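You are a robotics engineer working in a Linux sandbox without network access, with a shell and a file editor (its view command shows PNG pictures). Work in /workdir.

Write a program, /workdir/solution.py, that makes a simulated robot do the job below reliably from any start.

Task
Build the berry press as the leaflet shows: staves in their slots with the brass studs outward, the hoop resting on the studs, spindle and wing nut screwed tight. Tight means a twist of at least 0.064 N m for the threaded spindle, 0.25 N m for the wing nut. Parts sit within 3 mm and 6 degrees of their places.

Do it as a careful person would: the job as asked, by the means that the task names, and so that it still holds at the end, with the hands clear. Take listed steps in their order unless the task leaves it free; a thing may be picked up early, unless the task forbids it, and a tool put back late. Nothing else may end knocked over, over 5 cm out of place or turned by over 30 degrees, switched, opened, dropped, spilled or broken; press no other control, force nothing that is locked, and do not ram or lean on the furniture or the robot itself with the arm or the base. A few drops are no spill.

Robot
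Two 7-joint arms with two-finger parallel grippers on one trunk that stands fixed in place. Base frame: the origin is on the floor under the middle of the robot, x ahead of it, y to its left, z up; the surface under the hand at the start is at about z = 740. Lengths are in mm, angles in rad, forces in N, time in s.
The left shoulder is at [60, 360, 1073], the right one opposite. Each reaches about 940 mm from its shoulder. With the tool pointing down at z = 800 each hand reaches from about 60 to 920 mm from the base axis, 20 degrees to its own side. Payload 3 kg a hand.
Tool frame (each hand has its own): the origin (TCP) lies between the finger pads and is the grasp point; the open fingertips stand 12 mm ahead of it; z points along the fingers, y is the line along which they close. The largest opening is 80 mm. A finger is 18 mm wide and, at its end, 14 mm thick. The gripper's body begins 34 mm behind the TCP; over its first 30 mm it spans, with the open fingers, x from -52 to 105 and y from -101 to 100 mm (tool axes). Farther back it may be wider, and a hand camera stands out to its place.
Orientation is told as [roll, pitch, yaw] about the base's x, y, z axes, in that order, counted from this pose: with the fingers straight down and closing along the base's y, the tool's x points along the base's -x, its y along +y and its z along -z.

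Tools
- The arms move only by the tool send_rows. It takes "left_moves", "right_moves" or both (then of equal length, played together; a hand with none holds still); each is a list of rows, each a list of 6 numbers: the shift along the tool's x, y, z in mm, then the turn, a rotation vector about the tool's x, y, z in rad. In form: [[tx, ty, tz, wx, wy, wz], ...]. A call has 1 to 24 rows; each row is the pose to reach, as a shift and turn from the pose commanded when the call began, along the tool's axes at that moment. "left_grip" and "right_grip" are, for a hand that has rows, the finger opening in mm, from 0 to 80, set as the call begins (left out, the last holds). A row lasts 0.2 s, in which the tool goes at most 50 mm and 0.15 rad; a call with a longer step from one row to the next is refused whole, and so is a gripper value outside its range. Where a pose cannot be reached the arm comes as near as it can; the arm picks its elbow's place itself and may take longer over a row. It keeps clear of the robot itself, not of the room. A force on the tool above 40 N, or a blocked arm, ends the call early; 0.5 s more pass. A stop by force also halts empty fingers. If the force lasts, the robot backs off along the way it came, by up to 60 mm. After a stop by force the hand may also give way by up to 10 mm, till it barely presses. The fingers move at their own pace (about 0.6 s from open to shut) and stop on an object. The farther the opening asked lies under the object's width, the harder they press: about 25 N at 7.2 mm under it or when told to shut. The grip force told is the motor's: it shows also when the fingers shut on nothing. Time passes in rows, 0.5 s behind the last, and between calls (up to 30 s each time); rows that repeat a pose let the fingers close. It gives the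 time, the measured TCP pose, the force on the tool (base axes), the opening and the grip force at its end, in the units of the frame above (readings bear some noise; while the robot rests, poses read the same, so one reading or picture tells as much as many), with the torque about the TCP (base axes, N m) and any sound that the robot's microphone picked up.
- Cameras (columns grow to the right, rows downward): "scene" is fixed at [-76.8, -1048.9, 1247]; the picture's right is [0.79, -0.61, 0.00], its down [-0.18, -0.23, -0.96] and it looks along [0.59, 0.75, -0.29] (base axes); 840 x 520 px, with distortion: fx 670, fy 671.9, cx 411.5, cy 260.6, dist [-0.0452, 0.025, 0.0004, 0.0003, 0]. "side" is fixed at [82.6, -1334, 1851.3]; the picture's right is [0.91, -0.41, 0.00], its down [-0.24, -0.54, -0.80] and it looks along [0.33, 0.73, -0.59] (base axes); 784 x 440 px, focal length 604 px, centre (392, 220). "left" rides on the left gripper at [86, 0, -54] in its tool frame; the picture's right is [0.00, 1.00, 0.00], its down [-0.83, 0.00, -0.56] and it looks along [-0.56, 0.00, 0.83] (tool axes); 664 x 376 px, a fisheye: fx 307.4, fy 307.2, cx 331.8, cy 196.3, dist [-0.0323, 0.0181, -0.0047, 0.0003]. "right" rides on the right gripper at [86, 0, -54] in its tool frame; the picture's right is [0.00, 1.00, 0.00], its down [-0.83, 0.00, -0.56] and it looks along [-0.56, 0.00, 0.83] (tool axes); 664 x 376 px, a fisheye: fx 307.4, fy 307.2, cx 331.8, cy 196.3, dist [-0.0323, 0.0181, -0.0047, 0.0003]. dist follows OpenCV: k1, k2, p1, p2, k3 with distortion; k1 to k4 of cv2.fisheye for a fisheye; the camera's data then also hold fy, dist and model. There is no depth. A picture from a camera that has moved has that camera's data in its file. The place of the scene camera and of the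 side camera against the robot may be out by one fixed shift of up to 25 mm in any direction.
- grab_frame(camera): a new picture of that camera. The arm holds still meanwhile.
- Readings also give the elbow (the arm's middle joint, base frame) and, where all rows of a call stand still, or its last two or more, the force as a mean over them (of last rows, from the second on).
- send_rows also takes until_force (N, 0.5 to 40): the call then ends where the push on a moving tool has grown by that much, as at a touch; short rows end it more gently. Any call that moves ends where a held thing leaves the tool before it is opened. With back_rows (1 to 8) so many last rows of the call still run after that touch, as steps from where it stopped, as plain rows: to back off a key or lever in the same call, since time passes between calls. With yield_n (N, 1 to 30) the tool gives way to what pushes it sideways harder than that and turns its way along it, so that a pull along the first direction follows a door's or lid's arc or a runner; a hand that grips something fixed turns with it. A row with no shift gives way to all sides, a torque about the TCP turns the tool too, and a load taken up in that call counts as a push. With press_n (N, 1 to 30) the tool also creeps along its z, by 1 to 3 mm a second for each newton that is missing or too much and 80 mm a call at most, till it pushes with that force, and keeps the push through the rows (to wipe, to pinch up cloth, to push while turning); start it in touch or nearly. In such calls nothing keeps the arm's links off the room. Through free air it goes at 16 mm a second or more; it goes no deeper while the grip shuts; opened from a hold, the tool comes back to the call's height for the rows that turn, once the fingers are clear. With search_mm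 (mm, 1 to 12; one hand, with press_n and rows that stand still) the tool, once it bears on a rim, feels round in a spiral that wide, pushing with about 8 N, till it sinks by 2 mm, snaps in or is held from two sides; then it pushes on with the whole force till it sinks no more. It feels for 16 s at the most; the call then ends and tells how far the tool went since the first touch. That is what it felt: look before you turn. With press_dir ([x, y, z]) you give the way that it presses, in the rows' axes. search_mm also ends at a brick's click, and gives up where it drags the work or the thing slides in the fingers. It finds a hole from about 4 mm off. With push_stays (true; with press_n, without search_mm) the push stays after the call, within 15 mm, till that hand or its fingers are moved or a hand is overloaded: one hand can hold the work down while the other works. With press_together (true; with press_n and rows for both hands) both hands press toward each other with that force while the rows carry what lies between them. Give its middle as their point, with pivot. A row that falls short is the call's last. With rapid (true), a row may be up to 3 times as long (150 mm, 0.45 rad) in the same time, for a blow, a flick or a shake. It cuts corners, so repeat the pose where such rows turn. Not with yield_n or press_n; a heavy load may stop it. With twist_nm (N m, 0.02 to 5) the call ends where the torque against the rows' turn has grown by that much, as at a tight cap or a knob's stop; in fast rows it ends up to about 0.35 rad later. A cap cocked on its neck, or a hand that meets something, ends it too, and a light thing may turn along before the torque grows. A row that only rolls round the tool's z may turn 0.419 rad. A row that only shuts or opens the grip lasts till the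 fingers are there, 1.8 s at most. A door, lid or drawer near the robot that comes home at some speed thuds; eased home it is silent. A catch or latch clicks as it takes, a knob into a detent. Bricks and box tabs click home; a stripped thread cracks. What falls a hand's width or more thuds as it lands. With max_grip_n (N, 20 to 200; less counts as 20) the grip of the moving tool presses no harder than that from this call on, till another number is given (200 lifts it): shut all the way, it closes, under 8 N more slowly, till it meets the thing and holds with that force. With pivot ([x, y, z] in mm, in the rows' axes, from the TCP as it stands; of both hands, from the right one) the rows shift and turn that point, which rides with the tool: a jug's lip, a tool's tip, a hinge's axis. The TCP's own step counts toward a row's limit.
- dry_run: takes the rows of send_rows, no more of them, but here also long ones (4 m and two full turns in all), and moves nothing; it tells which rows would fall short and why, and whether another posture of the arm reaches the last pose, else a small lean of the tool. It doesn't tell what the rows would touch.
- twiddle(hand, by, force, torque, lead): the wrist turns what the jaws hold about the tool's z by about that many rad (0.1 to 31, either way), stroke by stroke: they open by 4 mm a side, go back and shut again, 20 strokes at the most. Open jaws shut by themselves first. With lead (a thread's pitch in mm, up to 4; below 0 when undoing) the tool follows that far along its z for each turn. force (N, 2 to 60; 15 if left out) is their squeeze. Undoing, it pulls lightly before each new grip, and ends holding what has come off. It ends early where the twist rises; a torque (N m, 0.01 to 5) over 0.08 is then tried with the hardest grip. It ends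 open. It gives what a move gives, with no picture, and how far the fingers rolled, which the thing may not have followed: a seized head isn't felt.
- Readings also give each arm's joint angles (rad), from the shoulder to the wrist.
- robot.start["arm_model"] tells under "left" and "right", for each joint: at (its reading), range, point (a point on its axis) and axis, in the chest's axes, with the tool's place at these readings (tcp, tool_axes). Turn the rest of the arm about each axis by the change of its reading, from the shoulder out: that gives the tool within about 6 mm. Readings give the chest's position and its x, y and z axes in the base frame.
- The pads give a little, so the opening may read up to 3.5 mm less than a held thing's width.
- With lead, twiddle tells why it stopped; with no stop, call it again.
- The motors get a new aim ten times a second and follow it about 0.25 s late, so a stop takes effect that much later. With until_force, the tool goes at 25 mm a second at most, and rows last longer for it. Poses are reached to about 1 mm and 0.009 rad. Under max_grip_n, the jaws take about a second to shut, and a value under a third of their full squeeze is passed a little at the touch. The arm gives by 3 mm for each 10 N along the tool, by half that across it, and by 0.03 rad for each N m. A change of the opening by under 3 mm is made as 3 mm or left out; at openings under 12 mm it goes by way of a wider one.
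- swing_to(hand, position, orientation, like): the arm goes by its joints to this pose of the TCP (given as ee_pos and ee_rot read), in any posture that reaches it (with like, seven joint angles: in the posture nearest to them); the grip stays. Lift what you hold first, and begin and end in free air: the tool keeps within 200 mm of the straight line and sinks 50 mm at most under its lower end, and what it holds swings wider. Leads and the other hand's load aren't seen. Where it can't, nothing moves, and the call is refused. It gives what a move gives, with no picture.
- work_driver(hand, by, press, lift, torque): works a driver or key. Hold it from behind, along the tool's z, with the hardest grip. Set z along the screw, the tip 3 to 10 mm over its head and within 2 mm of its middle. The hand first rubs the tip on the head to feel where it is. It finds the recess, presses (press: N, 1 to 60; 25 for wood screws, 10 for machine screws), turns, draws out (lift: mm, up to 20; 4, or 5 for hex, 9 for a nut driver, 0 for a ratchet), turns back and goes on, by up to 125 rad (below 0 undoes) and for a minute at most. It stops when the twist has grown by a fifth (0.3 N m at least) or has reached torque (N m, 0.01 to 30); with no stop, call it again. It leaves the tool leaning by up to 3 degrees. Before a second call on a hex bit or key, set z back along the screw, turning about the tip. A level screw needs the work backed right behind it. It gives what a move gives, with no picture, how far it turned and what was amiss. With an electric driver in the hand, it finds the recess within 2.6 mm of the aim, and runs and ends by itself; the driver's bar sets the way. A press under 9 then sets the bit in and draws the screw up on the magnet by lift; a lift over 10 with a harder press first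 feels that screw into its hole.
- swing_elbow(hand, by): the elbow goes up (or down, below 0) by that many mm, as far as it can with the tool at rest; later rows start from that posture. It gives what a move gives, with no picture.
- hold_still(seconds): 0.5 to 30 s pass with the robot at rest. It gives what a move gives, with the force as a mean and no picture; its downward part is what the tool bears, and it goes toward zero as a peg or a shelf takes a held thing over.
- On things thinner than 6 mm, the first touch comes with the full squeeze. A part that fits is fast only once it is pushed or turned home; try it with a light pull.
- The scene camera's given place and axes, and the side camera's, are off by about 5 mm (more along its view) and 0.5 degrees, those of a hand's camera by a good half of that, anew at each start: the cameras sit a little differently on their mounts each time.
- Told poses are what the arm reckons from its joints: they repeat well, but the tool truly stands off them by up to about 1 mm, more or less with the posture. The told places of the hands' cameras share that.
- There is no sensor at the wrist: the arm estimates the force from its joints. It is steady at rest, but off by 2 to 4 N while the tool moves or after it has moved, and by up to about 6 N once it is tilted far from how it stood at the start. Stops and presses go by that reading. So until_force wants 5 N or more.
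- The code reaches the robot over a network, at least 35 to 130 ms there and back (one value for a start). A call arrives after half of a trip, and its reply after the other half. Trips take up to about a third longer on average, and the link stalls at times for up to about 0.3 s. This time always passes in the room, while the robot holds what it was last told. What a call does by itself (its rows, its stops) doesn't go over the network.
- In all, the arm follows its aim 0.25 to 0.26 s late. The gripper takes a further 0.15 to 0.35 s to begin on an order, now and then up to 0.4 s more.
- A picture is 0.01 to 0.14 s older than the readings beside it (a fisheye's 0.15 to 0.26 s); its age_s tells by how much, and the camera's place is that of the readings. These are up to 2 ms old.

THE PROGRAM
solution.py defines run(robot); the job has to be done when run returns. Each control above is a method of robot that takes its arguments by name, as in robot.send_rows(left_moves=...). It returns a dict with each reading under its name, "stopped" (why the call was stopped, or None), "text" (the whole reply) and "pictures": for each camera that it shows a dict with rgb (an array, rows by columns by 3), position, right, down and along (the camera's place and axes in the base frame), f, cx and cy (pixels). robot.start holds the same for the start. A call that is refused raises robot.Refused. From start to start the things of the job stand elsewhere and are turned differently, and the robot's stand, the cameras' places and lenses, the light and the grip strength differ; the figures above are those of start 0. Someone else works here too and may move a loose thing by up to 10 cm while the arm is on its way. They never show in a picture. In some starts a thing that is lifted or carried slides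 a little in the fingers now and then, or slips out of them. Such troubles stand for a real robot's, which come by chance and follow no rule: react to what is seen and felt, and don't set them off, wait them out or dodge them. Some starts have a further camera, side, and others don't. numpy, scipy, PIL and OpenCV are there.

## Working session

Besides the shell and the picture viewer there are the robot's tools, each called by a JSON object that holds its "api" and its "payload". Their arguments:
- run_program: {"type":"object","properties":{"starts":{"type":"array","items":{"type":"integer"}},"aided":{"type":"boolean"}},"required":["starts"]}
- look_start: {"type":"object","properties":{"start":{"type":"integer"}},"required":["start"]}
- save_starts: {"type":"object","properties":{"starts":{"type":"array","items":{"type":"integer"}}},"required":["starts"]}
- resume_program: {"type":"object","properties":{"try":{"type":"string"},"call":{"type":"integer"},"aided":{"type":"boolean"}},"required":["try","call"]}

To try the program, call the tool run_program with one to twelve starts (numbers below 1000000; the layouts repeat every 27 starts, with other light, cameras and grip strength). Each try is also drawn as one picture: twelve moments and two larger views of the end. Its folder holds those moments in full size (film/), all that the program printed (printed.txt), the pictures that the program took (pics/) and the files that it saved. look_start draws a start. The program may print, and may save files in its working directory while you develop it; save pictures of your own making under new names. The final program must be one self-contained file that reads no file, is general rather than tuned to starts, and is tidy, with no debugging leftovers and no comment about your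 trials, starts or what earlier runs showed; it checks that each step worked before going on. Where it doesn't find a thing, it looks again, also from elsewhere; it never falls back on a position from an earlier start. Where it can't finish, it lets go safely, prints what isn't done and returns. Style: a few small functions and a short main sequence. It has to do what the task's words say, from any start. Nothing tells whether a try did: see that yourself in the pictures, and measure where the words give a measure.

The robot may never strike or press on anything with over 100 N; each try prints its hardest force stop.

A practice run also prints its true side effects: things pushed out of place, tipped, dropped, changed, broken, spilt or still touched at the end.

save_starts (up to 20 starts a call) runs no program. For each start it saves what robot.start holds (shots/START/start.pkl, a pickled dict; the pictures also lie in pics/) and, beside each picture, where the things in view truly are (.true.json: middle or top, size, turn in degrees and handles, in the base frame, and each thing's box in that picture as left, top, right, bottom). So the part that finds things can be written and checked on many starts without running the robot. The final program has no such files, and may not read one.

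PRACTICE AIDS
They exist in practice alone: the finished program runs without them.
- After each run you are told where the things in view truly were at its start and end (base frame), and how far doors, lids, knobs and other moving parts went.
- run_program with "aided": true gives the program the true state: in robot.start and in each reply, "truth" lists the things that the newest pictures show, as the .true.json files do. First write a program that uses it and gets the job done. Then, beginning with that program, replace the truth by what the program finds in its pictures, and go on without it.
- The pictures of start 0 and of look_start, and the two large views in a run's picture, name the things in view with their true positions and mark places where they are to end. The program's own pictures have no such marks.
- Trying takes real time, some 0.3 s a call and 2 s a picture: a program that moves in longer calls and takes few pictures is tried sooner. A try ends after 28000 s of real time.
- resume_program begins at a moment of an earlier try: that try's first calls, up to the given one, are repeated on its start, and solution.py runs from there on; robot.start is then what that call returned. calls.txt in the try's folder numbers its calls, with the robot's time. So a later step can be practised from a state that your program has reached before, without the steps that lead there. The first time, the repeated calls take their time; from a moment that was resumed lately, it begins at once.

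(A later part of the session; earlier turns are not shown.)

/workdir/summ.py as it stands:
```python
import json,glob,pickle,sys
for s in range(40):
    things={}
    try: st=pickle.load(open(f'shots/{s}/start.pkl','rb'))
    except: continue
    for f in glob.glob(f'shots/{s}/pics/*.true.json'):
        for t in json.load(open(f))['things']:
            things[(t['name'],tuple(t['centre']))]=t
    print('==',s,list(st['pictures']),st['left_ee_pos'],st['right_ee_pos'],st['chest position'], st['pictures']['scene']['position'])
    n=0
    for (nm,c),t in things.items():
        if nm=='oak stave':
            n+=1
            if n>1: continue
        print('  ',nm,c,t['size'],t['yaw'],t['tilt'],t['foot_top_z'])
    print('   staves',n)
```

```bash
cd /workdir; python3 summ.py | tail -n +150 | head -110; cat > mont.py <<'E'
import pickle,sys,cv2,numpy as np
cam=sys.argv[1]; ids=[int(a) for a in sys.argv[3:]]
ims=[]
for s in ids:
    st=pickle.load(open(f'shots/{s}/start.pkl','rb'))
    im=st['pictures'][cam]['rgb'][:,:,::-1].copy()
    im=cv2.resize(im,(664,376)) if cam in('left','right') else cv2.resize(im,(840,520))
    cv2.putText(im,str(s),(10,25),0,0.8,(0,255,255),2)
    ims.append(im)
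n=2 if cam in('scene','side') else 3
while len(ims)%n: ims.append(ims[0]*0)
cv2.imwrite(sys.argv[2],np.vstack([np.hstack(ims[i:i+n]) for i in range(0,len(ims),n)]))
E
mkdir -p v; python3 mont.py right v/m1.png 0 1 2 3 4 5 6 7 8; python3 mont.py right v/m2.png 9 10 11 12 13 14 15 16 17;python3 mont.py right v/m3.png 18 19 20 21 22 23 24 25 26; python3 mont.py scene v/m4.png 0 2 3 7
```

```text
   return spring (938.0, -301.0, 751.0) [23.0, 23.0, 56.0] -90.0 90 [736.0, 765.0]
   pressure plate (715.0, -182.0, 765.0) [89.0, 89.0, 30.0] -90.0 0 [750.0, 780.0]
   dark spacer (835.0, -283.0, 758.0) [46.0, 46.0, 16.0] -90.0 0 [750.0, 766.0]
   staves 10
== 17 ['scene', 'right', 'left', 'side'] [544.1, 154.4, 1015.9] [568.2, -307.5, 1043.3] [-0.1, 0.2, 1073.0] [  364.  -1205.9  1230.3]
   berry press pan (825.0, -47.0, 767.0) [172.0, 203.0, 54.0] -91.0 0 [740.0, 794.0]
   oak stave (646.0, 333.0, 800.0) [25.0, 18.0, 100.0] -92.0 0 [750.0, 850.0]
   steel hoop (829.0, 224.0, 758.0) [166.0, 124.0, 16.0] -92.0 0 [750.0, 766.0]
   strainer disc (850.0, -222.0, 761.0) [81.0, 81.0, 22.0] -92.0 0 [750.0, 772.0]
   return spring (567.0, -254.0, 751.0) [23.0, 23.0, 56.0] 91.0 90 [736.0, 765.0]
   pressure plate (730.0, -220.0, 765.0) [89.0, 89.0, 30.0] -92.0 0 [750.0, 780.0]
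   dark spacer (847.0, -325.0, 758.0) [46.0, 46.0, 16.0] -92.0 0 [750.0, 766.0]
   staves 10
== 18 ['scene', 'right', 'left', 'side'] [549.4, 342.4, 1048.8] [560.4, -251.7, 1067.8] [-0.0, -0.2, 1072.8] [  374.2 -1146.5  1256.8]
   berry press pan (796.0, 43.0, 767.0) [172.0, 203.0, 54.0] -94.0 0 [740.0, 794.0]
   oak stave (616.0, 418.0, 800.0) [25.0, 18.0, 100.0] -91.0 0 [750.0, 850.0]
   steel hoop (800.0, 309.0, 758.0) [166.0, 124.0, 16.0] -91.0 0 [750.0, 766.0]
   strainer disc (824.0, -137.0, 761.0) [81.0, 81.0, 22.0] -91.0 0 [750.0, 772.0]
   return spring (733.0, -399.0, 751.0) [23.0, 23.0, 56.0] 176.0 90 [736.0, 765.0]
   pressure plate (590.0, -87.0, 765.0) [89.0, 89.0, 30.0] -24.0 0 [750.0, 780.0]
   dark spacer (821.0, -240.0, 758.0) [46.0, 46.0, 16.0] -91.0 0 [750.0, 766.0]
   staves 10
== 19 ['scene', 'right', 'left', 'side'] [586.5, 339.1, 1082.1] [505.6, -198.2, 1003.3] [0.0, -0.1, 1073.1] [ 464.4  841.3 1142. ]
   berry press pan (790.0, 34.0, 767.0) [172.0, 203.0, 54.0] -90.0 0 [740.0, 794.0]
   oak stave (605.0, 404.0, 800.0) [25.0, 18.0, 100.0] -89.0 0 [750.0, 850.0]
   steel hoop (792.0, 304.0, 758.0) [166.0, 124.0, 16.0] -89.0 0 [750.0, 766.0]
   strainer disc (917.0, -140.0, 757.0) [81.0, 81.0, 22.0] -92.0 9 [740.0, 774.0]
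   return spring (762.0, -108.0, 778.0) [23.0, 23.0, 56.0] 93.0 0 [750.0, 806.0]
   pressure plate (581.0, -96.0, 764.0) [89.0, 89.0, 30.0] 33.0 12 [736.0, 791.0]
   dark spacer (837.0, -244.0, 758.0) [46.0, 46.0, 16.0] -89.0 0 [750.0, 766.0]
   staves 10
== 20 ['scene', 'right', 'left', 'side'] [306.6, 700.4, 1010.9] [612.3, -164.8, 1056.7] [-0.2, 0.0, 1073.1] [ 168.  -681.8 1250.1]
   berry press pan (805.0, 148.0, 767.0) [172.0, 203.0, 54.0] -87.0 0 [740.0, 794.0]
   oak stave (613.0, 511.0, 800.0) [25.0, 18.0, 100.0] -90.0 0 [750.0, 850.0]
   steel hoop (800.0, 408.0, 758.0) [166.0, 124.0, 16.0] -90.0 0 [750.0, 766.0]
   strainer disc (838.0, -36.0, 761.0) [81.0, 81.0, 22.0] -90.0 0 [750.0, 772.0]
   return spring (770.0, -296.0, 751.0) [23.0, 23.0, 56.0] -178.0 90 [736.0, 765.0]
   pressure plate (615.0, 15.0, 765.0) [89.0, 89.0, 30.0] 104.0 0 [750.0, 780.0]
   dark spacer (839.0, -139.0, 758.0) [46.0, 46.0, 16.0] -90.0 0 [750.0, 766.0]
   staves 10
== 21 ['scene', 'right', 'left', 'side'] [677.0, 135.2, 1075.6] [514.6, -330.4, 1039.8] [-0.1, -0.1, 1073.0] [ 340.9  661.4 1123.4]
   berry press pan (820.0, -99.0, 767.0) [172.0, 203.0, 54.0] -91.0 0 [740.0, 794.0]
   oak stave (618.0, 256.0, 800.0) [25.0, 18.0, 100.0] -88.0 0 [750.0, 850.0]
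   steel hoop (807.0, 157.0, 758.0) [166.0, 124.0, 16.0] -88.0 0 [750.0, 766.0]
   strainer disc (854.0, -287.0, 761.0) [81.0, 81.0, 22.0] -88.0 0 [750.0, 772.0]
   return spring (651.0, -398.0, 778.0) [23.0, 23.0, 56.0] 62.0 0 [750.0, 806.0]
   pressure plate (734.0, -292.0, 765.0) [89.0, 89.0, 30.0] -88.0 0 [750.0, 780.0]
   dark spacer (857.0, -390.0, 758.0) [46.0, 46.0, 16.0] -88.0 0 [750.0, 766.0]
   staves 10
== 22 ['scene', 'right', 'left', 'side'] [504.0, 183.9, 1093.2] [553.5, -265.5, 1043.3] [-0.1, -0.1, 1073.2] [ 502.2  766.  1138.5]
   berry press pan (814.0, -52.0, 767.0) [172.0, 203.0, 54.0] -83.0 0 [740.0, 794.0]
   oak stave (648.0, 320.0, 800.0) [25.0, 18.0, 100.0] -91.0 0 [750.0, 850.0]
   steel hoop (831.0, 212.0, 758.0) [166.0, 124.0, 16.0] -91.0 0 [750.0, 766.0]
   strainer disc (857.0, -234.0, 761.0) [81.0, 81.0, 22.0] -91.0 0 [750.0, 772.0]
   return spring (608.0, -423.0, 778.0) [23.0, 23.0, 56.0] -29.0 0 [750.0, 806.0]
   pressure plate (737.0, -233.0, 765.0) [89.0, 89.0, 30.0] -91.0 0 [750.0, 780.0]
   dark spacer (854.0, -337.0, 758.0) [46.0, 46.0, 16.0] -91.0 0 [750.0, 766.0]
   staves 10
== 23 ['scene', 'right', 'left', 'side'] [627.0, 191.6, 1005.8] [460.1, -263.6, 1093.4] [0.0, -0.0, 1072.9] [ 457.2 -843.7 1127.1]
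   berry press pan (830.0, -45.0, 767.0) [172.0, 203.0, 54.0] -96.0 0 [740.0, 794.0]
   oak stave (632.0, 314.0, 800.0) [25.0, 18.0, 100.0] -90.0 0 [750.0, 850.0]
   steel hoop (818.0, 210.0, 758.0) [166.0, 124.0, 16.0] -90.0 0 [750.0, 766.0]
   strainer disc (852.0, -235.0, 761.0) [81.0, 81.0, 22.0] -90.0 0 [750.0, 772.0]
   return spring (738.0, -190.0, 778.0) [23.0, 23.0, 56.0] 72.0 0 [750.0, 806.0]
   pressure plate (600.0, -177.0, 763.0) [89.0, 89.0, 30.0] -171.0 12 [736.0, 790.0]
   dark spacer (852.0, -338.0, 758.0) [46.0, 46.0, 16.0] -90.0 0 [750.0, 766.0]
   staves 10
== 24 ['scene', 'right', 'left', 'side'] [661.4, 184.0, 1019.4] [524.8, -344.6, 1067.8] [-0.0, -0.1, 1073.0] [ 607.6  678.3 1148.3]
   berry press pan (806.0, -159.0, 767.0) [172.0, 203.0, 54.0] -90.0 0 [740.0, 794.0]
   oak stave (656.0, 221.0, 800.0) [25.0, 18.0, 100.0] -93.0 0 [750.0, 850.0]
   steel hoop (836.0, 107.0, 758.0) [166.0, 124.0, 16.0] -93.0 0 [750.0, 766.0]
   strainer disc (847.0, -339.0, 761.0) [81.0, 81.0, 22.0] -93.0 0 [750.0, 772.0]
   return spring (701.0, -541.0, 778.0) [23.0, 23.0, 56.0] 175.0 0 [750.0, 806.0]
   pressure plate (620.0, -266.0, 764.0) [89.0, 89.0, 30.0] -131.0 13 [736.0, 792.0]
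   dark spacer (841.0, -442.0, 758.0) [46.0, 46.0, 16.0] -93.0 0 [750.0, 766.0]
   staves 10
== 25 ['scene', 'right', 'left', 'side'] [514.0, 205.6, 1086.4] [489.3, -307.4, 1027.6] [-0.1, 0.1, 1073.1] [ 402.1 -883.5 1115.2]
   berry press pan (825.0, -92.0, 767.0) [172.0, 203.0, 54.0] -93.0 0 [740.0, 794.0]
   oak stave (613.0, 266.0, 800.0) [25.0, 18.0, 100.0] -91.0 0 [750.0, 850.0]
   steel hoop (798.0, 160.0, 758.0) [166.0, 124.0, 16.0] -91.0 0 [750.0, 766.0]
   strainer disc (829.0, -285.0, 761.0) [81.0, 81.0, 22.0] -91.0 0 [750.0, 772.0]
   return spring (602.0, -420.0, 778.0) [23.0, 23.0, 56.0] 125.0 0 [750.0, 806.0]
   pressure plate (650.0, -221.0, 764.0) [89.0, 89.0, 30.0] 95.0 12 [739.0, 789.0]
   dark spacer (828.0, -388.0, 758.0) [46.0, 46.0, 16.0] -91.0 0 [750.0, 766.0]
   staves 10
== 26 ['scene', 'right', 'left', 'side'] [618.1, 193.0, 1034.2] [557.0, -329.6, 1034.4] [0.1, 0.0, 1072.8] [   22.1 -1103.6  1329.3]
   berry press pan (818.0, -156.0, 767.0) [172.0, 203.0, 54.0] -84.0 0 [740.0, 794.0]
   oak stave (610.0, 211.0, 800.0) [25.0, 18.0, 100.0] -88.0 0 [750.0, 850.0]
   steel hoop (799.0, 112.0, 758.0) [166.0, 124.0, 16.0] -88.0 0 [750.0, 766.0]
   strainer disc (847.0, -332.0, 761.0) [81.0, 81.0, 22.0] -88.0 0 [750.0, 772.0]
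   return spring (561.0, -527.0, 751.0) [23.0, 23.0, 56.0] -84.0 90 [736.0, 765.0]
   pressure plate (598.0, -306.0, 765.0) [89.0, 89.0, 30.0] 132.0 14 [735.0, 794.0]
   dark spacer (850.0, -434.0, 758.0) [46.0, 46.0, 16.0] -88.0 0 [750.0, 766.0]
   staves 10
== 27 ['scene', 'right', 'left', 'side'] [538.3, 228.0, 1034.7] [572.4, -231.6, 1080.0] [0.1, 0.2, 1073.0] [ 205.9 -854.3 1073.5]
   berry press pan (842.0, -42.0, 767.0) [172.0, 203.0, 54.0] -90.0 0 [740.0, 794.0]
   oak stave (605.0, 313.0, 800.0) [25.0, 18.0, 100.0] -89.0 0 [750.0, 850.0]
   steel hoop (793.0, 212.0, 758.0) [166.0, 124.0, 16.0] -89.0 0 [750.0, 766.0]
   strainer disc (835.0, -232.0, 761.0) [81.0, 81.0, 22.0] -89.0 0 [750.0, 772.0]
   return spring (765.0, -495.0, 751.0) [23.0, 23.0, 56.0] 4.0 90 [736.0, 765.0]
   pressure plate (640.0, -201.0, 765.0) [89.0, 89.0, 30.0] -32.0 0 [750.0, 780.0]
   dark spacer (837.0, -335.0, 758.0) [46.0, 46.0, 16.0] -89.0 0 [750.0, 766.0]
   staves 10
== 28 ['scene', 'right', 'left', 'side'] [552.0, 203.2, 1037.3] [495.1, -151.1, 1071.5] [-0.0, 0.0, 1072.9] [ 282.3 -667.8 1272.1]
   berry press pan (822.0, 50.0, 767.0) [172.0, 203.0, 54.0] 77.0 0 [740.0, 794.0]
   oak stave (607.0, 420.0, 800.0) [25.0, 18.0, 100.0] -91.0 0 [750.0, 850.0]
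   steel hoop (792.0, 314.0, 758.0) [166.0, 124.0, 16.0] -91.0 0 [750.0, 766.0]
   strainer disc (822.0, -131.0, 761.0) [81.0, 81.0, 22.0] -91.0 0 [750.0, 772.0]
   return spring (622.0, -240.0, 778.0) [23.0, 23.0, 56.0] -104.0 0 [750.0, 806.0]
   pressure plate (702.0, -132.0, 765.0) [89.0, 89.0, 30.0] -91.0 0 [750.0, 780.0]
```

View /workdir/v/m1.png

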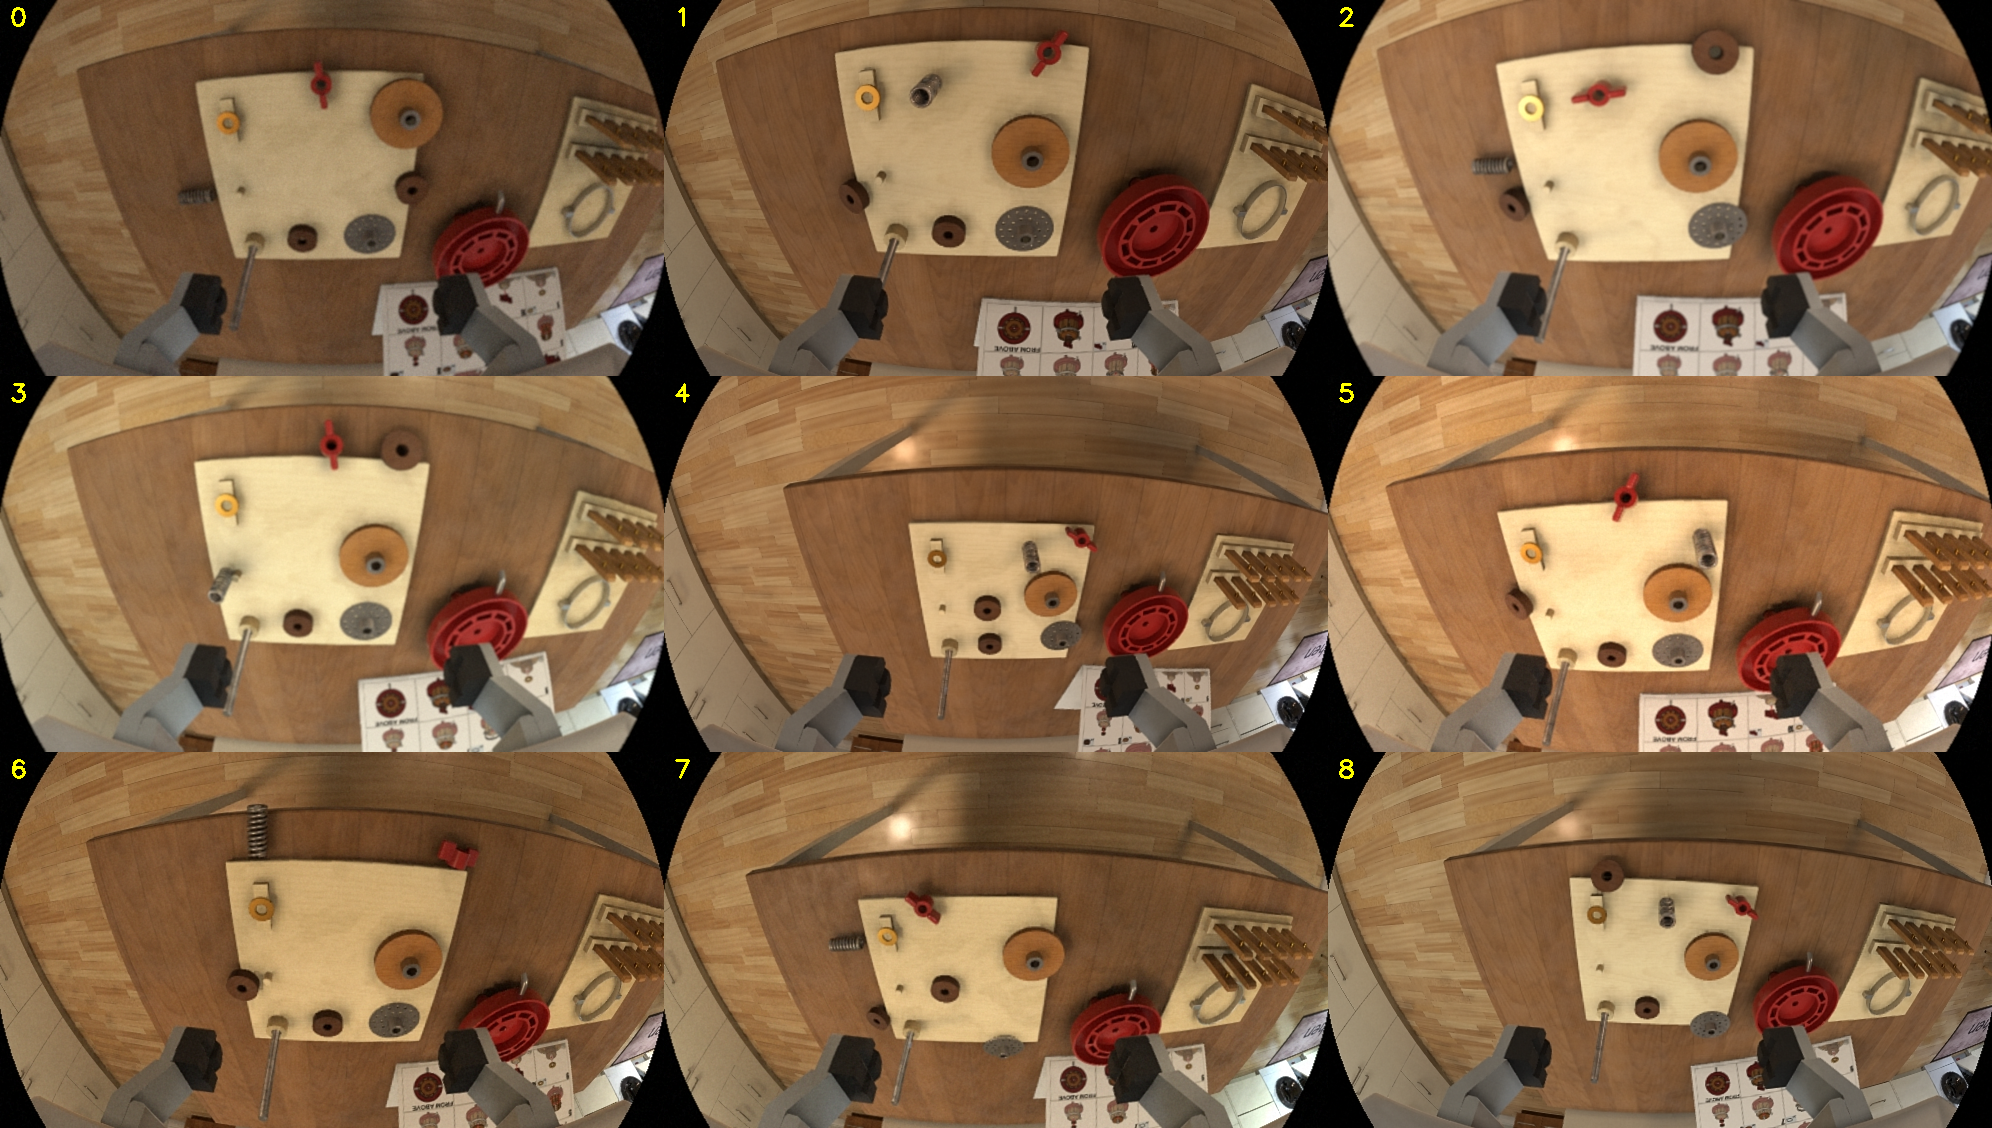

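View /workdir/v/m4.png

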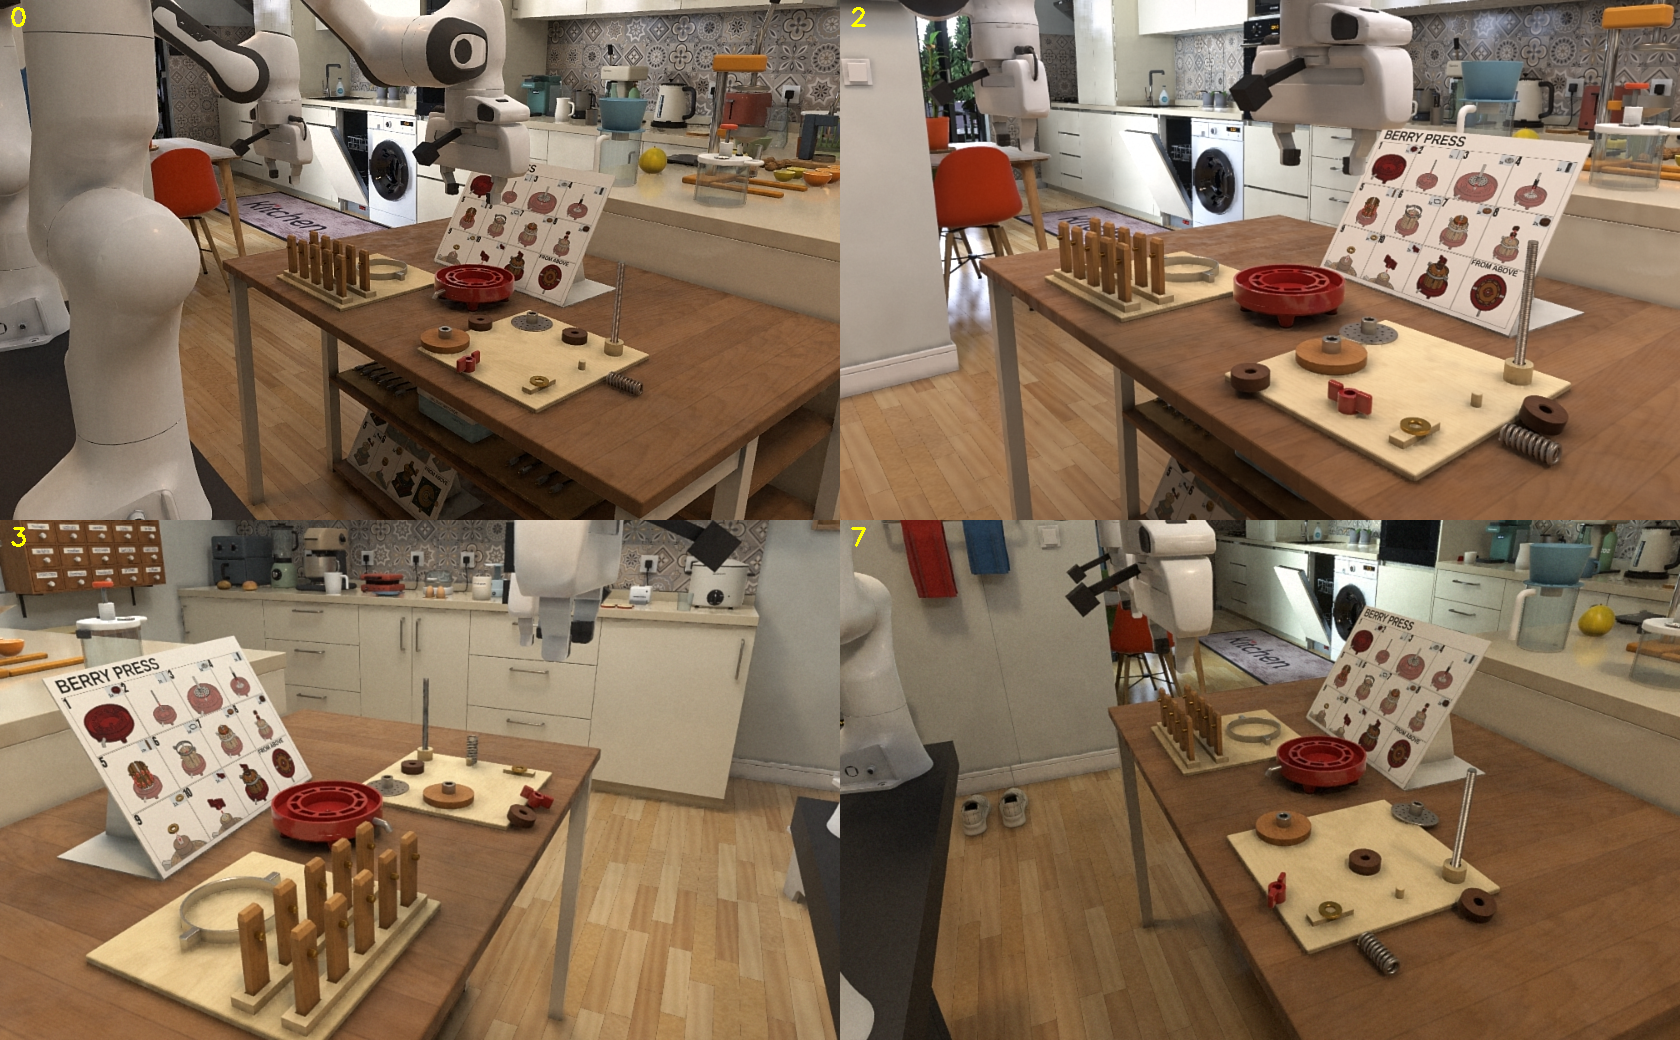

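View /workdir/v/m2.png

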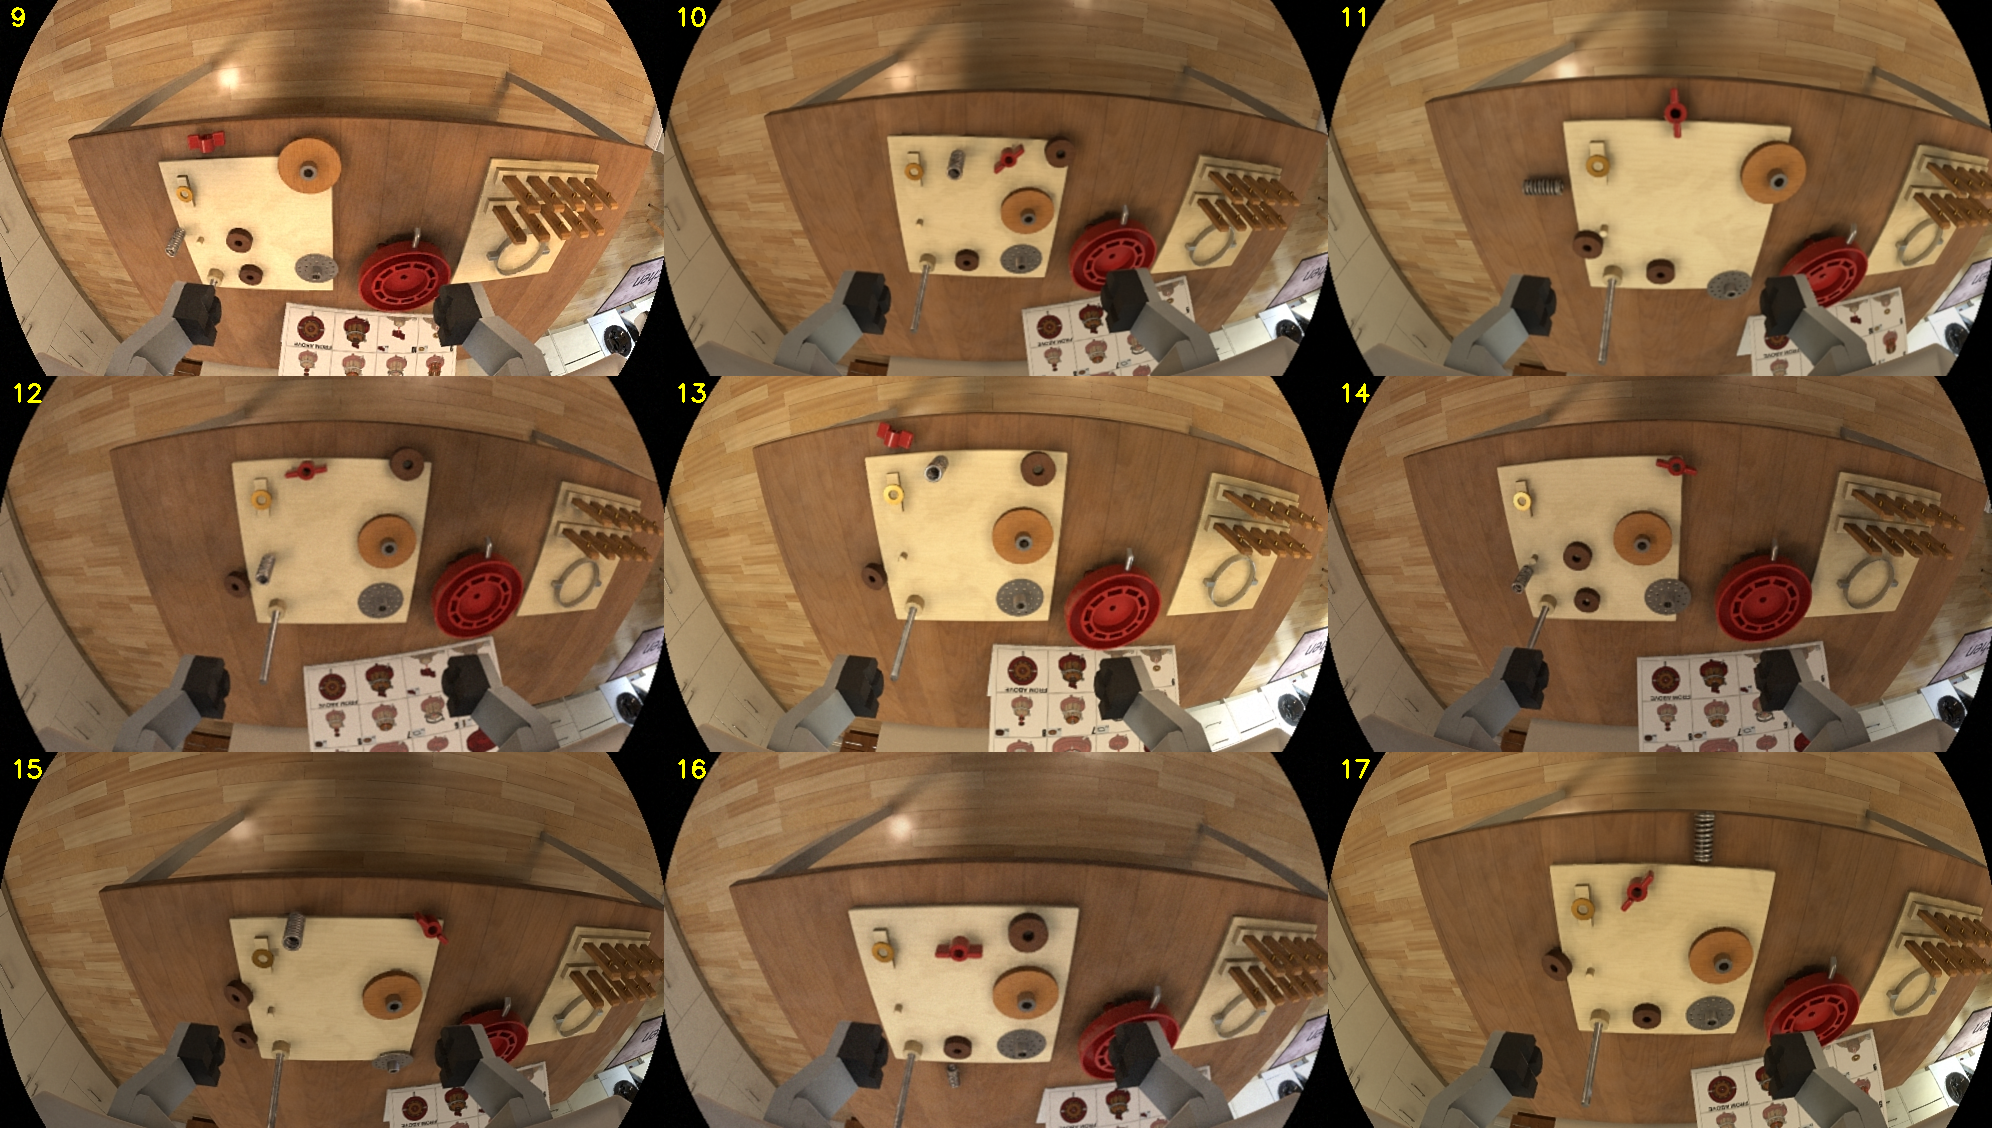

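View /workdir/v/m3.png

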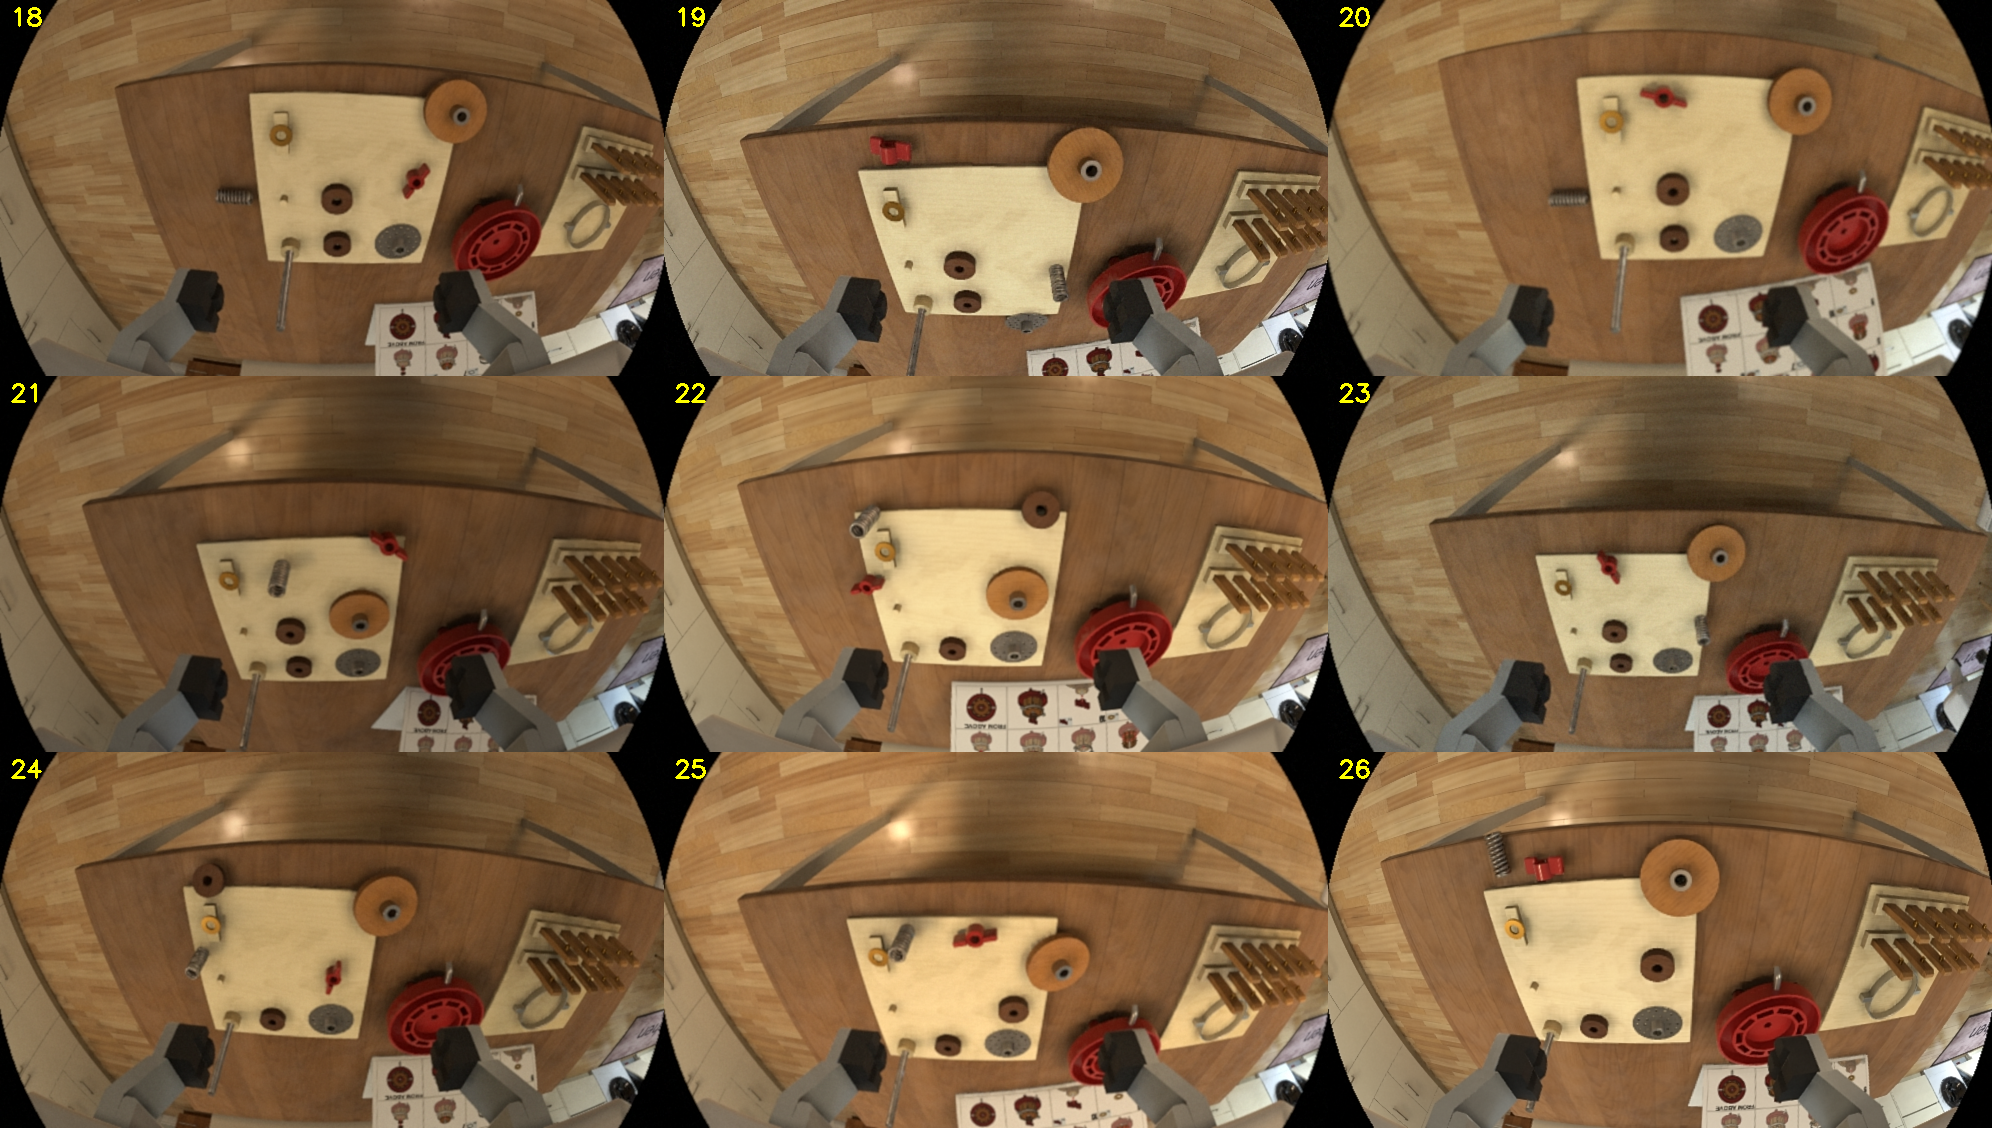

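```bash
cd /workdir; cat > base.py <<'E'
import numpy as np, cv2, pickle, time
from scipy.spatial.transform import Rotation as Rot
R0 = np.diag([-1.0, 1.0, -1.0])
def ori(roll=0., pitch=0., yaw=0.):
    return Rot.from_euler('xyz', [roll, pitch, yaw]).as_matrix() @ R0
class Arm:
    def __init__(s, robot, side):
        s.r, s.side, s.last = robot, side, robot.start
    def take(s, rep):
        s.last = rep; return rep
    @property
    def p(s): return np.array(s.last[s.side + '_ee_pos'], float)
    @property
    def R(s): return ori(*s.last[s.side + '_ee_rot'])
    @property
    def F(s): return np.array(s.last[s.side + '_force'], float)
    @property
    def w(s): return s.last[s.side + '_width']
    @property
    def q(s): return np.array(s.last[s.side + '_joint angles'])
    def rows(s, rows, grip=None, **kw):
        a = {s.side + '_moves': [[float(v) for v in r] for r in rows]}
        if grip is not None: a[s.side + '_grip'] = float(grip)
        return s.take(s.r.send_rows(**a, **kw))
    def go(s, p=None, R=None, step=40., turn=0.13, grip=None, **kw):
        p = s.p if p is None else np.array(p, float)
        R = s.R if R is None else R
        while True:
            d = s.R.T @ (p - s.p); w = Rot.from_matrix(s.R.T @ R).as_rotvec()
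            n = max(1, int(np.ceil(max(np.linalg.norm(d) / step, np.linalg.norm(w) / turn))))
            rep = s.rows([np.r_[d, w] * k / n for k in range(1, min(n, 24) + 1)], grip, **kw)
            if n <= 24 or rep['stopped']: return rep
    def pic(s, name=None):
        rep = s.r.grab_frame(camera=s.side)
        p = rep['pictures'][s.side]
        if name: pickle.dump(dict(p, tcp=s.p, R=s.R, w=s.w), open(name + '.pkl', 'wb'))
        return p
E
cat > exp1.py <<'E'
def run(robot):
    print([m for m in dir(robot) if not m.startswith('_')])
    R = Arm(robot, 'right'); L = Arm(robot, 'left')
    print(robot.start.get('truth'))
    rep = R.go([700, -60, 1020], ori(0, -0.3, 0))
    print(rep['text'], list(rep), list(rep['pictures']))
    R.pic('a0')
    rep = R.go([880, -60, 1020], ori(0, -0.3, 0)); print(rep['text'])
    R.pic('a1')
    rep = R.go([880, -60, 930], ori(0, -0.4, 0)); print(rep['text'])
    R.pic('a2')
    robot.grab_frame(camera='scene')
E
cat base.py exp1.py > solution.py
```

```text
(no output)
```

{"api": "run_program", "payload": {"starts": [0], "aided": true}}

```text
start 0: the program ran to its end; ended at 5 s after 7 calls; force stops 0; side effects: none; picture: runs/004_start0/film.png
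truly, at the start (base frame, mm): berry press pan middle [842.0, -42.0, 767.0], turned -90.0 degrees; oak stave middle [605.0, 313.0, 800.0], turned -89.0 degrees; oak stave middle [606.0, 261.0, 800.0], turned -89.0 degrees; oak stave middle [607.0, 209.0, 800.0], turned -89.0 degrees; oak stave middle [608.0, 157.0, 800.0], turned -89.0 degrees; oak stave middle [609.0, 105.0, 800.0], turned -89.0 degrees; oak stave middle [665.0, 314.0, 800.0], turned -89.0 degrees; oak stave middle [666.0, 262.0, 800.0], turned -89.0 degrees; oak stave middle [667.0, 210.0, 800.0], turned -89.0 degrees; oak stave middle [668.0, 158.0, 800.0], turned -89.0 degrees; oak stave middle [669.0, 106.0, 800.0], turned -89.0 degrees; steel hoop middle [793.0, 212.0, 758.0], turned -89.0 degrees; strainer disc middle [835.0, -232.0, 761.0], turned -89.0 degrees; return spring middle [765.0, -495.0, 751.0], turned 4.0 degrees; pressure plate middle [640.0, -201.0, 765.0], turned -32.0 degrees; dark spacer middle [837.0, -335.0, 758.0], turned -89.0 degrees
truly, at the end (base frame, mm): berry press pan middle [842.0, -42.0, 767.0], turned -90.0 degrees; oak stave middle [605.0, 313.0, 800.0], turned -89.0 degrees; oak stave middle [606.0, 261.0, 800.0], turned -89.0 degrees; oak stave middle [607.0, 209.0, 800.0], turned -89.0 degrees; oak stave middle [608.0, 157.0, 800.0], turned -89.0 degrees; oak stave middle [609.0, 105.0, 800.0], turned -89.0 degrees; oak stave middle [665.0, 314.0, 800.0], turned -89.0 degrees; oak stave middle [666.0, 262.0, 800.0], turned -89.0 degrees; oak stave middle [667.0, 210.0, 800.0], turned -89.0 degrees; oak stave middle [668.0, 158.0, 800.0], turned -89.0 degrees; oak stave middle [669.0, 106.0, 800.0], turned -89.0 degrees; steel hoop middle [793.0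, 212.0, 758.0], turned -89.0 degrees; strainer disc middle [835.0, -232.0, 761.0], turned -89.0 degrees; return spring middle [765.0, -495.0, 751.0], turned 4.0 degrees; pressure plate middle [640.0, -201.0, 765.0], turned -32.0 degrees; dark spacer middle [837.0, -335.0, 758.0], turned -89.0 degrees
003, 0.895, 0.271]
left_elbow: [128.0, 340.1, 1392.0]
right_ee_pos: [700.0, -59.3, 1019.4]
right_ee_rot: [-0.002, -0.293, 0.002]
right_force: [0.9, -0.2, 0.6]
right_torque: [0.11, 0.01, -0.22]
right_width: 80.0
right_finger_force: 0.1
right_joint angles: [0.356, 0.407, 0.117, 1.726, -0.255, 0.763, 0.62]
right_elbow: [244.2, -281.2, 1331.0]
right joints allow a turn about the tool's z of: [1.571, -4.538]
chest position: [0.0, -0.0, 1073.0]
chest axes: [[1.0, 0.0, 0.0], [0.0, 1.0, 0.0001], [0.0, -0.0001, 1.0]] ['stopped', 'text', 't', 'left_ee_pos', 'left_ee_rot', 'left_force', 'left_torque', 'left_width', 'left_finger_force', 'left_joint angles', 'left_elbow', 'right_ee_pos', 'right_ee_rot', 'right_force', 'right_torque', 'right_width', 'right_finger_force', 'right_joint angles', 'right_elbow', "right joints allow a turn about the tool's z of", 'chest position', 'chest axes', 'truth', 'pictures'] []
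t: 3.9
left_ee_pos: [551.3, 221.3, 1008.9]
left_ee_rot: [0.0, 0.001, 0.0]
left_force: [1.1, -0.2, -1.3]
left_torque: [-0.17, 0.05, 0.03]
left_width: 80.0
left_finger_force: 0.0
left_joint angles: [0.18, -0.035, 0.094, 2.281, 0.003, 0.895, 0.271]
left_elbow: [128.0, 340.1, 1392.0]
right_ee_pos: [857.2, -60.9, 1020.9]
right_ee_rot: [0.0, -0.304, 0.003]
right_force: [0.1, 0.7, 0.2]
right_torque: [0.02, -0.04, -0.2]
right_width: 80.0
right_finger_force: 0.0
right_joint angles: [0.356, 1.147, 0.091, 0.466, -0.204, 1.25, 0.415]
right_elbow: [359.1, -241.0, 1127.9]
right hand out of reach, approached as far as the arm can: row 5 (row 5: the arm is stretched; short by 23.0 mm and 0.0 rad)
right joints allow a turn about the tool's z of: [1.571, -4.014]
chest position: [0.1, 0.1, 1073.0]
chest axes: [[1.0, 0.0, 0.0], [0.0, 1.0, 0.0], [0.0, 0.0, 1.0]]
t: 5.3
left_ee_pos: [551.4, 221.3, 1008.9]
left_ee_rot: [0.0, 0.001, 0.0]
left_force: [1.3, 0.0, -1.6]
left_torque: [-0.12, 0.06, -0.01]
left_width: 80.0
left_finger_force: 0.0
left_joint angles: [0.18, -0.035, 0.096, 2.281, 0.003, 0.895, 0.271]
left_elbow: [128.0, 340.1, 1392.0]
right_ee_pos: [879.9, -60.2, 930.7]
right_ee_rot: [0.003, -0.398, -0.007]
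right_force: [0.3, 0.9, -0.6]
right_torque: [0.16, -0.14, -0.28]
right_width: 80.0
right_finger_force: 0.0
right_joint angles: [0.326, 1.192, 0.122, 0.649, -0.305, 0.942, 0.494]
right_elbow: [364.0, -246.0, 1114.0]
right joints allow a turn about the tool's z of: [1.571, -4.189]
chest position: [0.1, 0.1, 1073.0]
chest axes: [[1.0, 0.0, 0.0], [0.0, 1.0, 0.0], [0.0, 0.0, 1.0]]
```

```bash
cd /workdir; ls -R runs/004_start0; cat runs/004_start0/calls.txt; head -c 1500 runs/004_start0/printed.txt; cd runs/004_start0; python3 -c "
import cv2,glob
fs=sorted(glob.glob('pics/*right.png')); print(fs)
import numpy as np
cv2.imwrite('/workdir/v/a.png',np.vstack([cv2.resize(cv2.imread(f)[::-1,::-1],None,fx=2,fy=2,interpolation=cv2.INTER_CUBIC) for f in fs[-2:]]))
"
```

```text
runs/004_start0:
a0.pkl
a1.pkl
a2.pkl
calls.txt
film
film.png
pics
printed.txt
solution.py

runs/004_start0/film:
00_0s.png
01_0s.png
02_5s.png
03_5s.png
04_5s.png
05_5s.png
06_5s.png
07_5s.png
08_5s.png
09_5s.png
10_5s.png
11_5s.png

runs/004_start0/pics:
000_left.json
000_left.png
000_right.json
000_right.png
000_scene.json
000_scene.png
000_side.json
000_side.png
002_right.json
002_right.png
004_right.json
004_right.png
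007_right.json
007_right.png
008_scene.json
008_scene.png
1 2.0 s send_rows
2 2.1 s grab_frame
3 3.9 s send_rows
4 4.0 s grab_frame
5 5.3 s send_rows
6 5.3 s grab_frame
7 5.4 s grab_frame
['Refused', 'start']
[{'name': 'berry press pan', 'centre': [842.0, -42.0, 767.0], 'size': [172.0, 203.0, 54.0], 'yaw': -90.0, 'tilt': 0, 'foot_top_z': [740.0, 794.0]}, {'name': 'oak stave', 'centre': [605.0, 313.0, 800.0], 'size': [25.0, 18.0, 100.0], 'yaw': -89.0, 'tilt': 0, 'foot_top_z': [750.0, 850.0]}, {'name': 'oak stave', 'centre': [606.0, 261.0, 800.0], 'size': [25.0, 18.0, 100.0], 'yaw': -89.0, 'tilt': 0, 'foot_top_z': [750.0, 850.0]}, {'name': 'oak stave', 'centre': [607.0, 209.0, 800.0], 'size': [25.0, 18.0, 100.0], 'yaw': -89.0, 'tilt': 0, 'foot_top_z': [750.0, 850.0]}, {'name': 'oak stave', 'centre': [608.0, 157.0, 800.0], 'size': [25.0, 18.0, 100.0], 'yaw': -89.0, 'tilt': 0, 'foot_top_z': [750.0, 850.0]}, {'name': 'oak stave', 'centre': [609.0, 105.0, 800.0], 'size': [25.0, 18.0, 100.0], 'yaw': -89.0, 'tilt': 0, 'foot_top_z': [750.0, 850.0]}, {'name': 'oak stave', 'centre': [665.0, 314.0, 800.0], 'size': [25.0, 18.0, 100.0], 'yaw': -89.0, 'tilt': 0, 'foot_top_z': [750.0, 850.0]}, {'name': 'oak stave', 'centre': [666.0, 262.0, 800.0], 'size': [25.0, 18.0, 100.0], 'yaw': -89.0, 'tilt': 0, 'foot_top_z': [750.0, 850.0]}, {'name': 'oak stave', 'centre': [667.0, 210.0, 800.0], 'size': [25.0, 18.0, 100.0], 'yaw': -89.0, 'tilt': 0, 'foot_top_z': [750.0, 850.0]}, {'name': 'oak stave', 'centre': [668.0, 158.0, 800.0], 'size': [25.0, 18.0, 100.0], 'yaw': -89.0, 'tilt': 0, 'foot_top_z': [750.0, 850.0]}, {'name': 'oak stave', 'centre': [669.0, 106.0, 800.0], 'size': [25.0, 1['pics/000_right.png', 'pics/002_right.png', 'pics/004_right.png', 'pics/007_right.png']
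```

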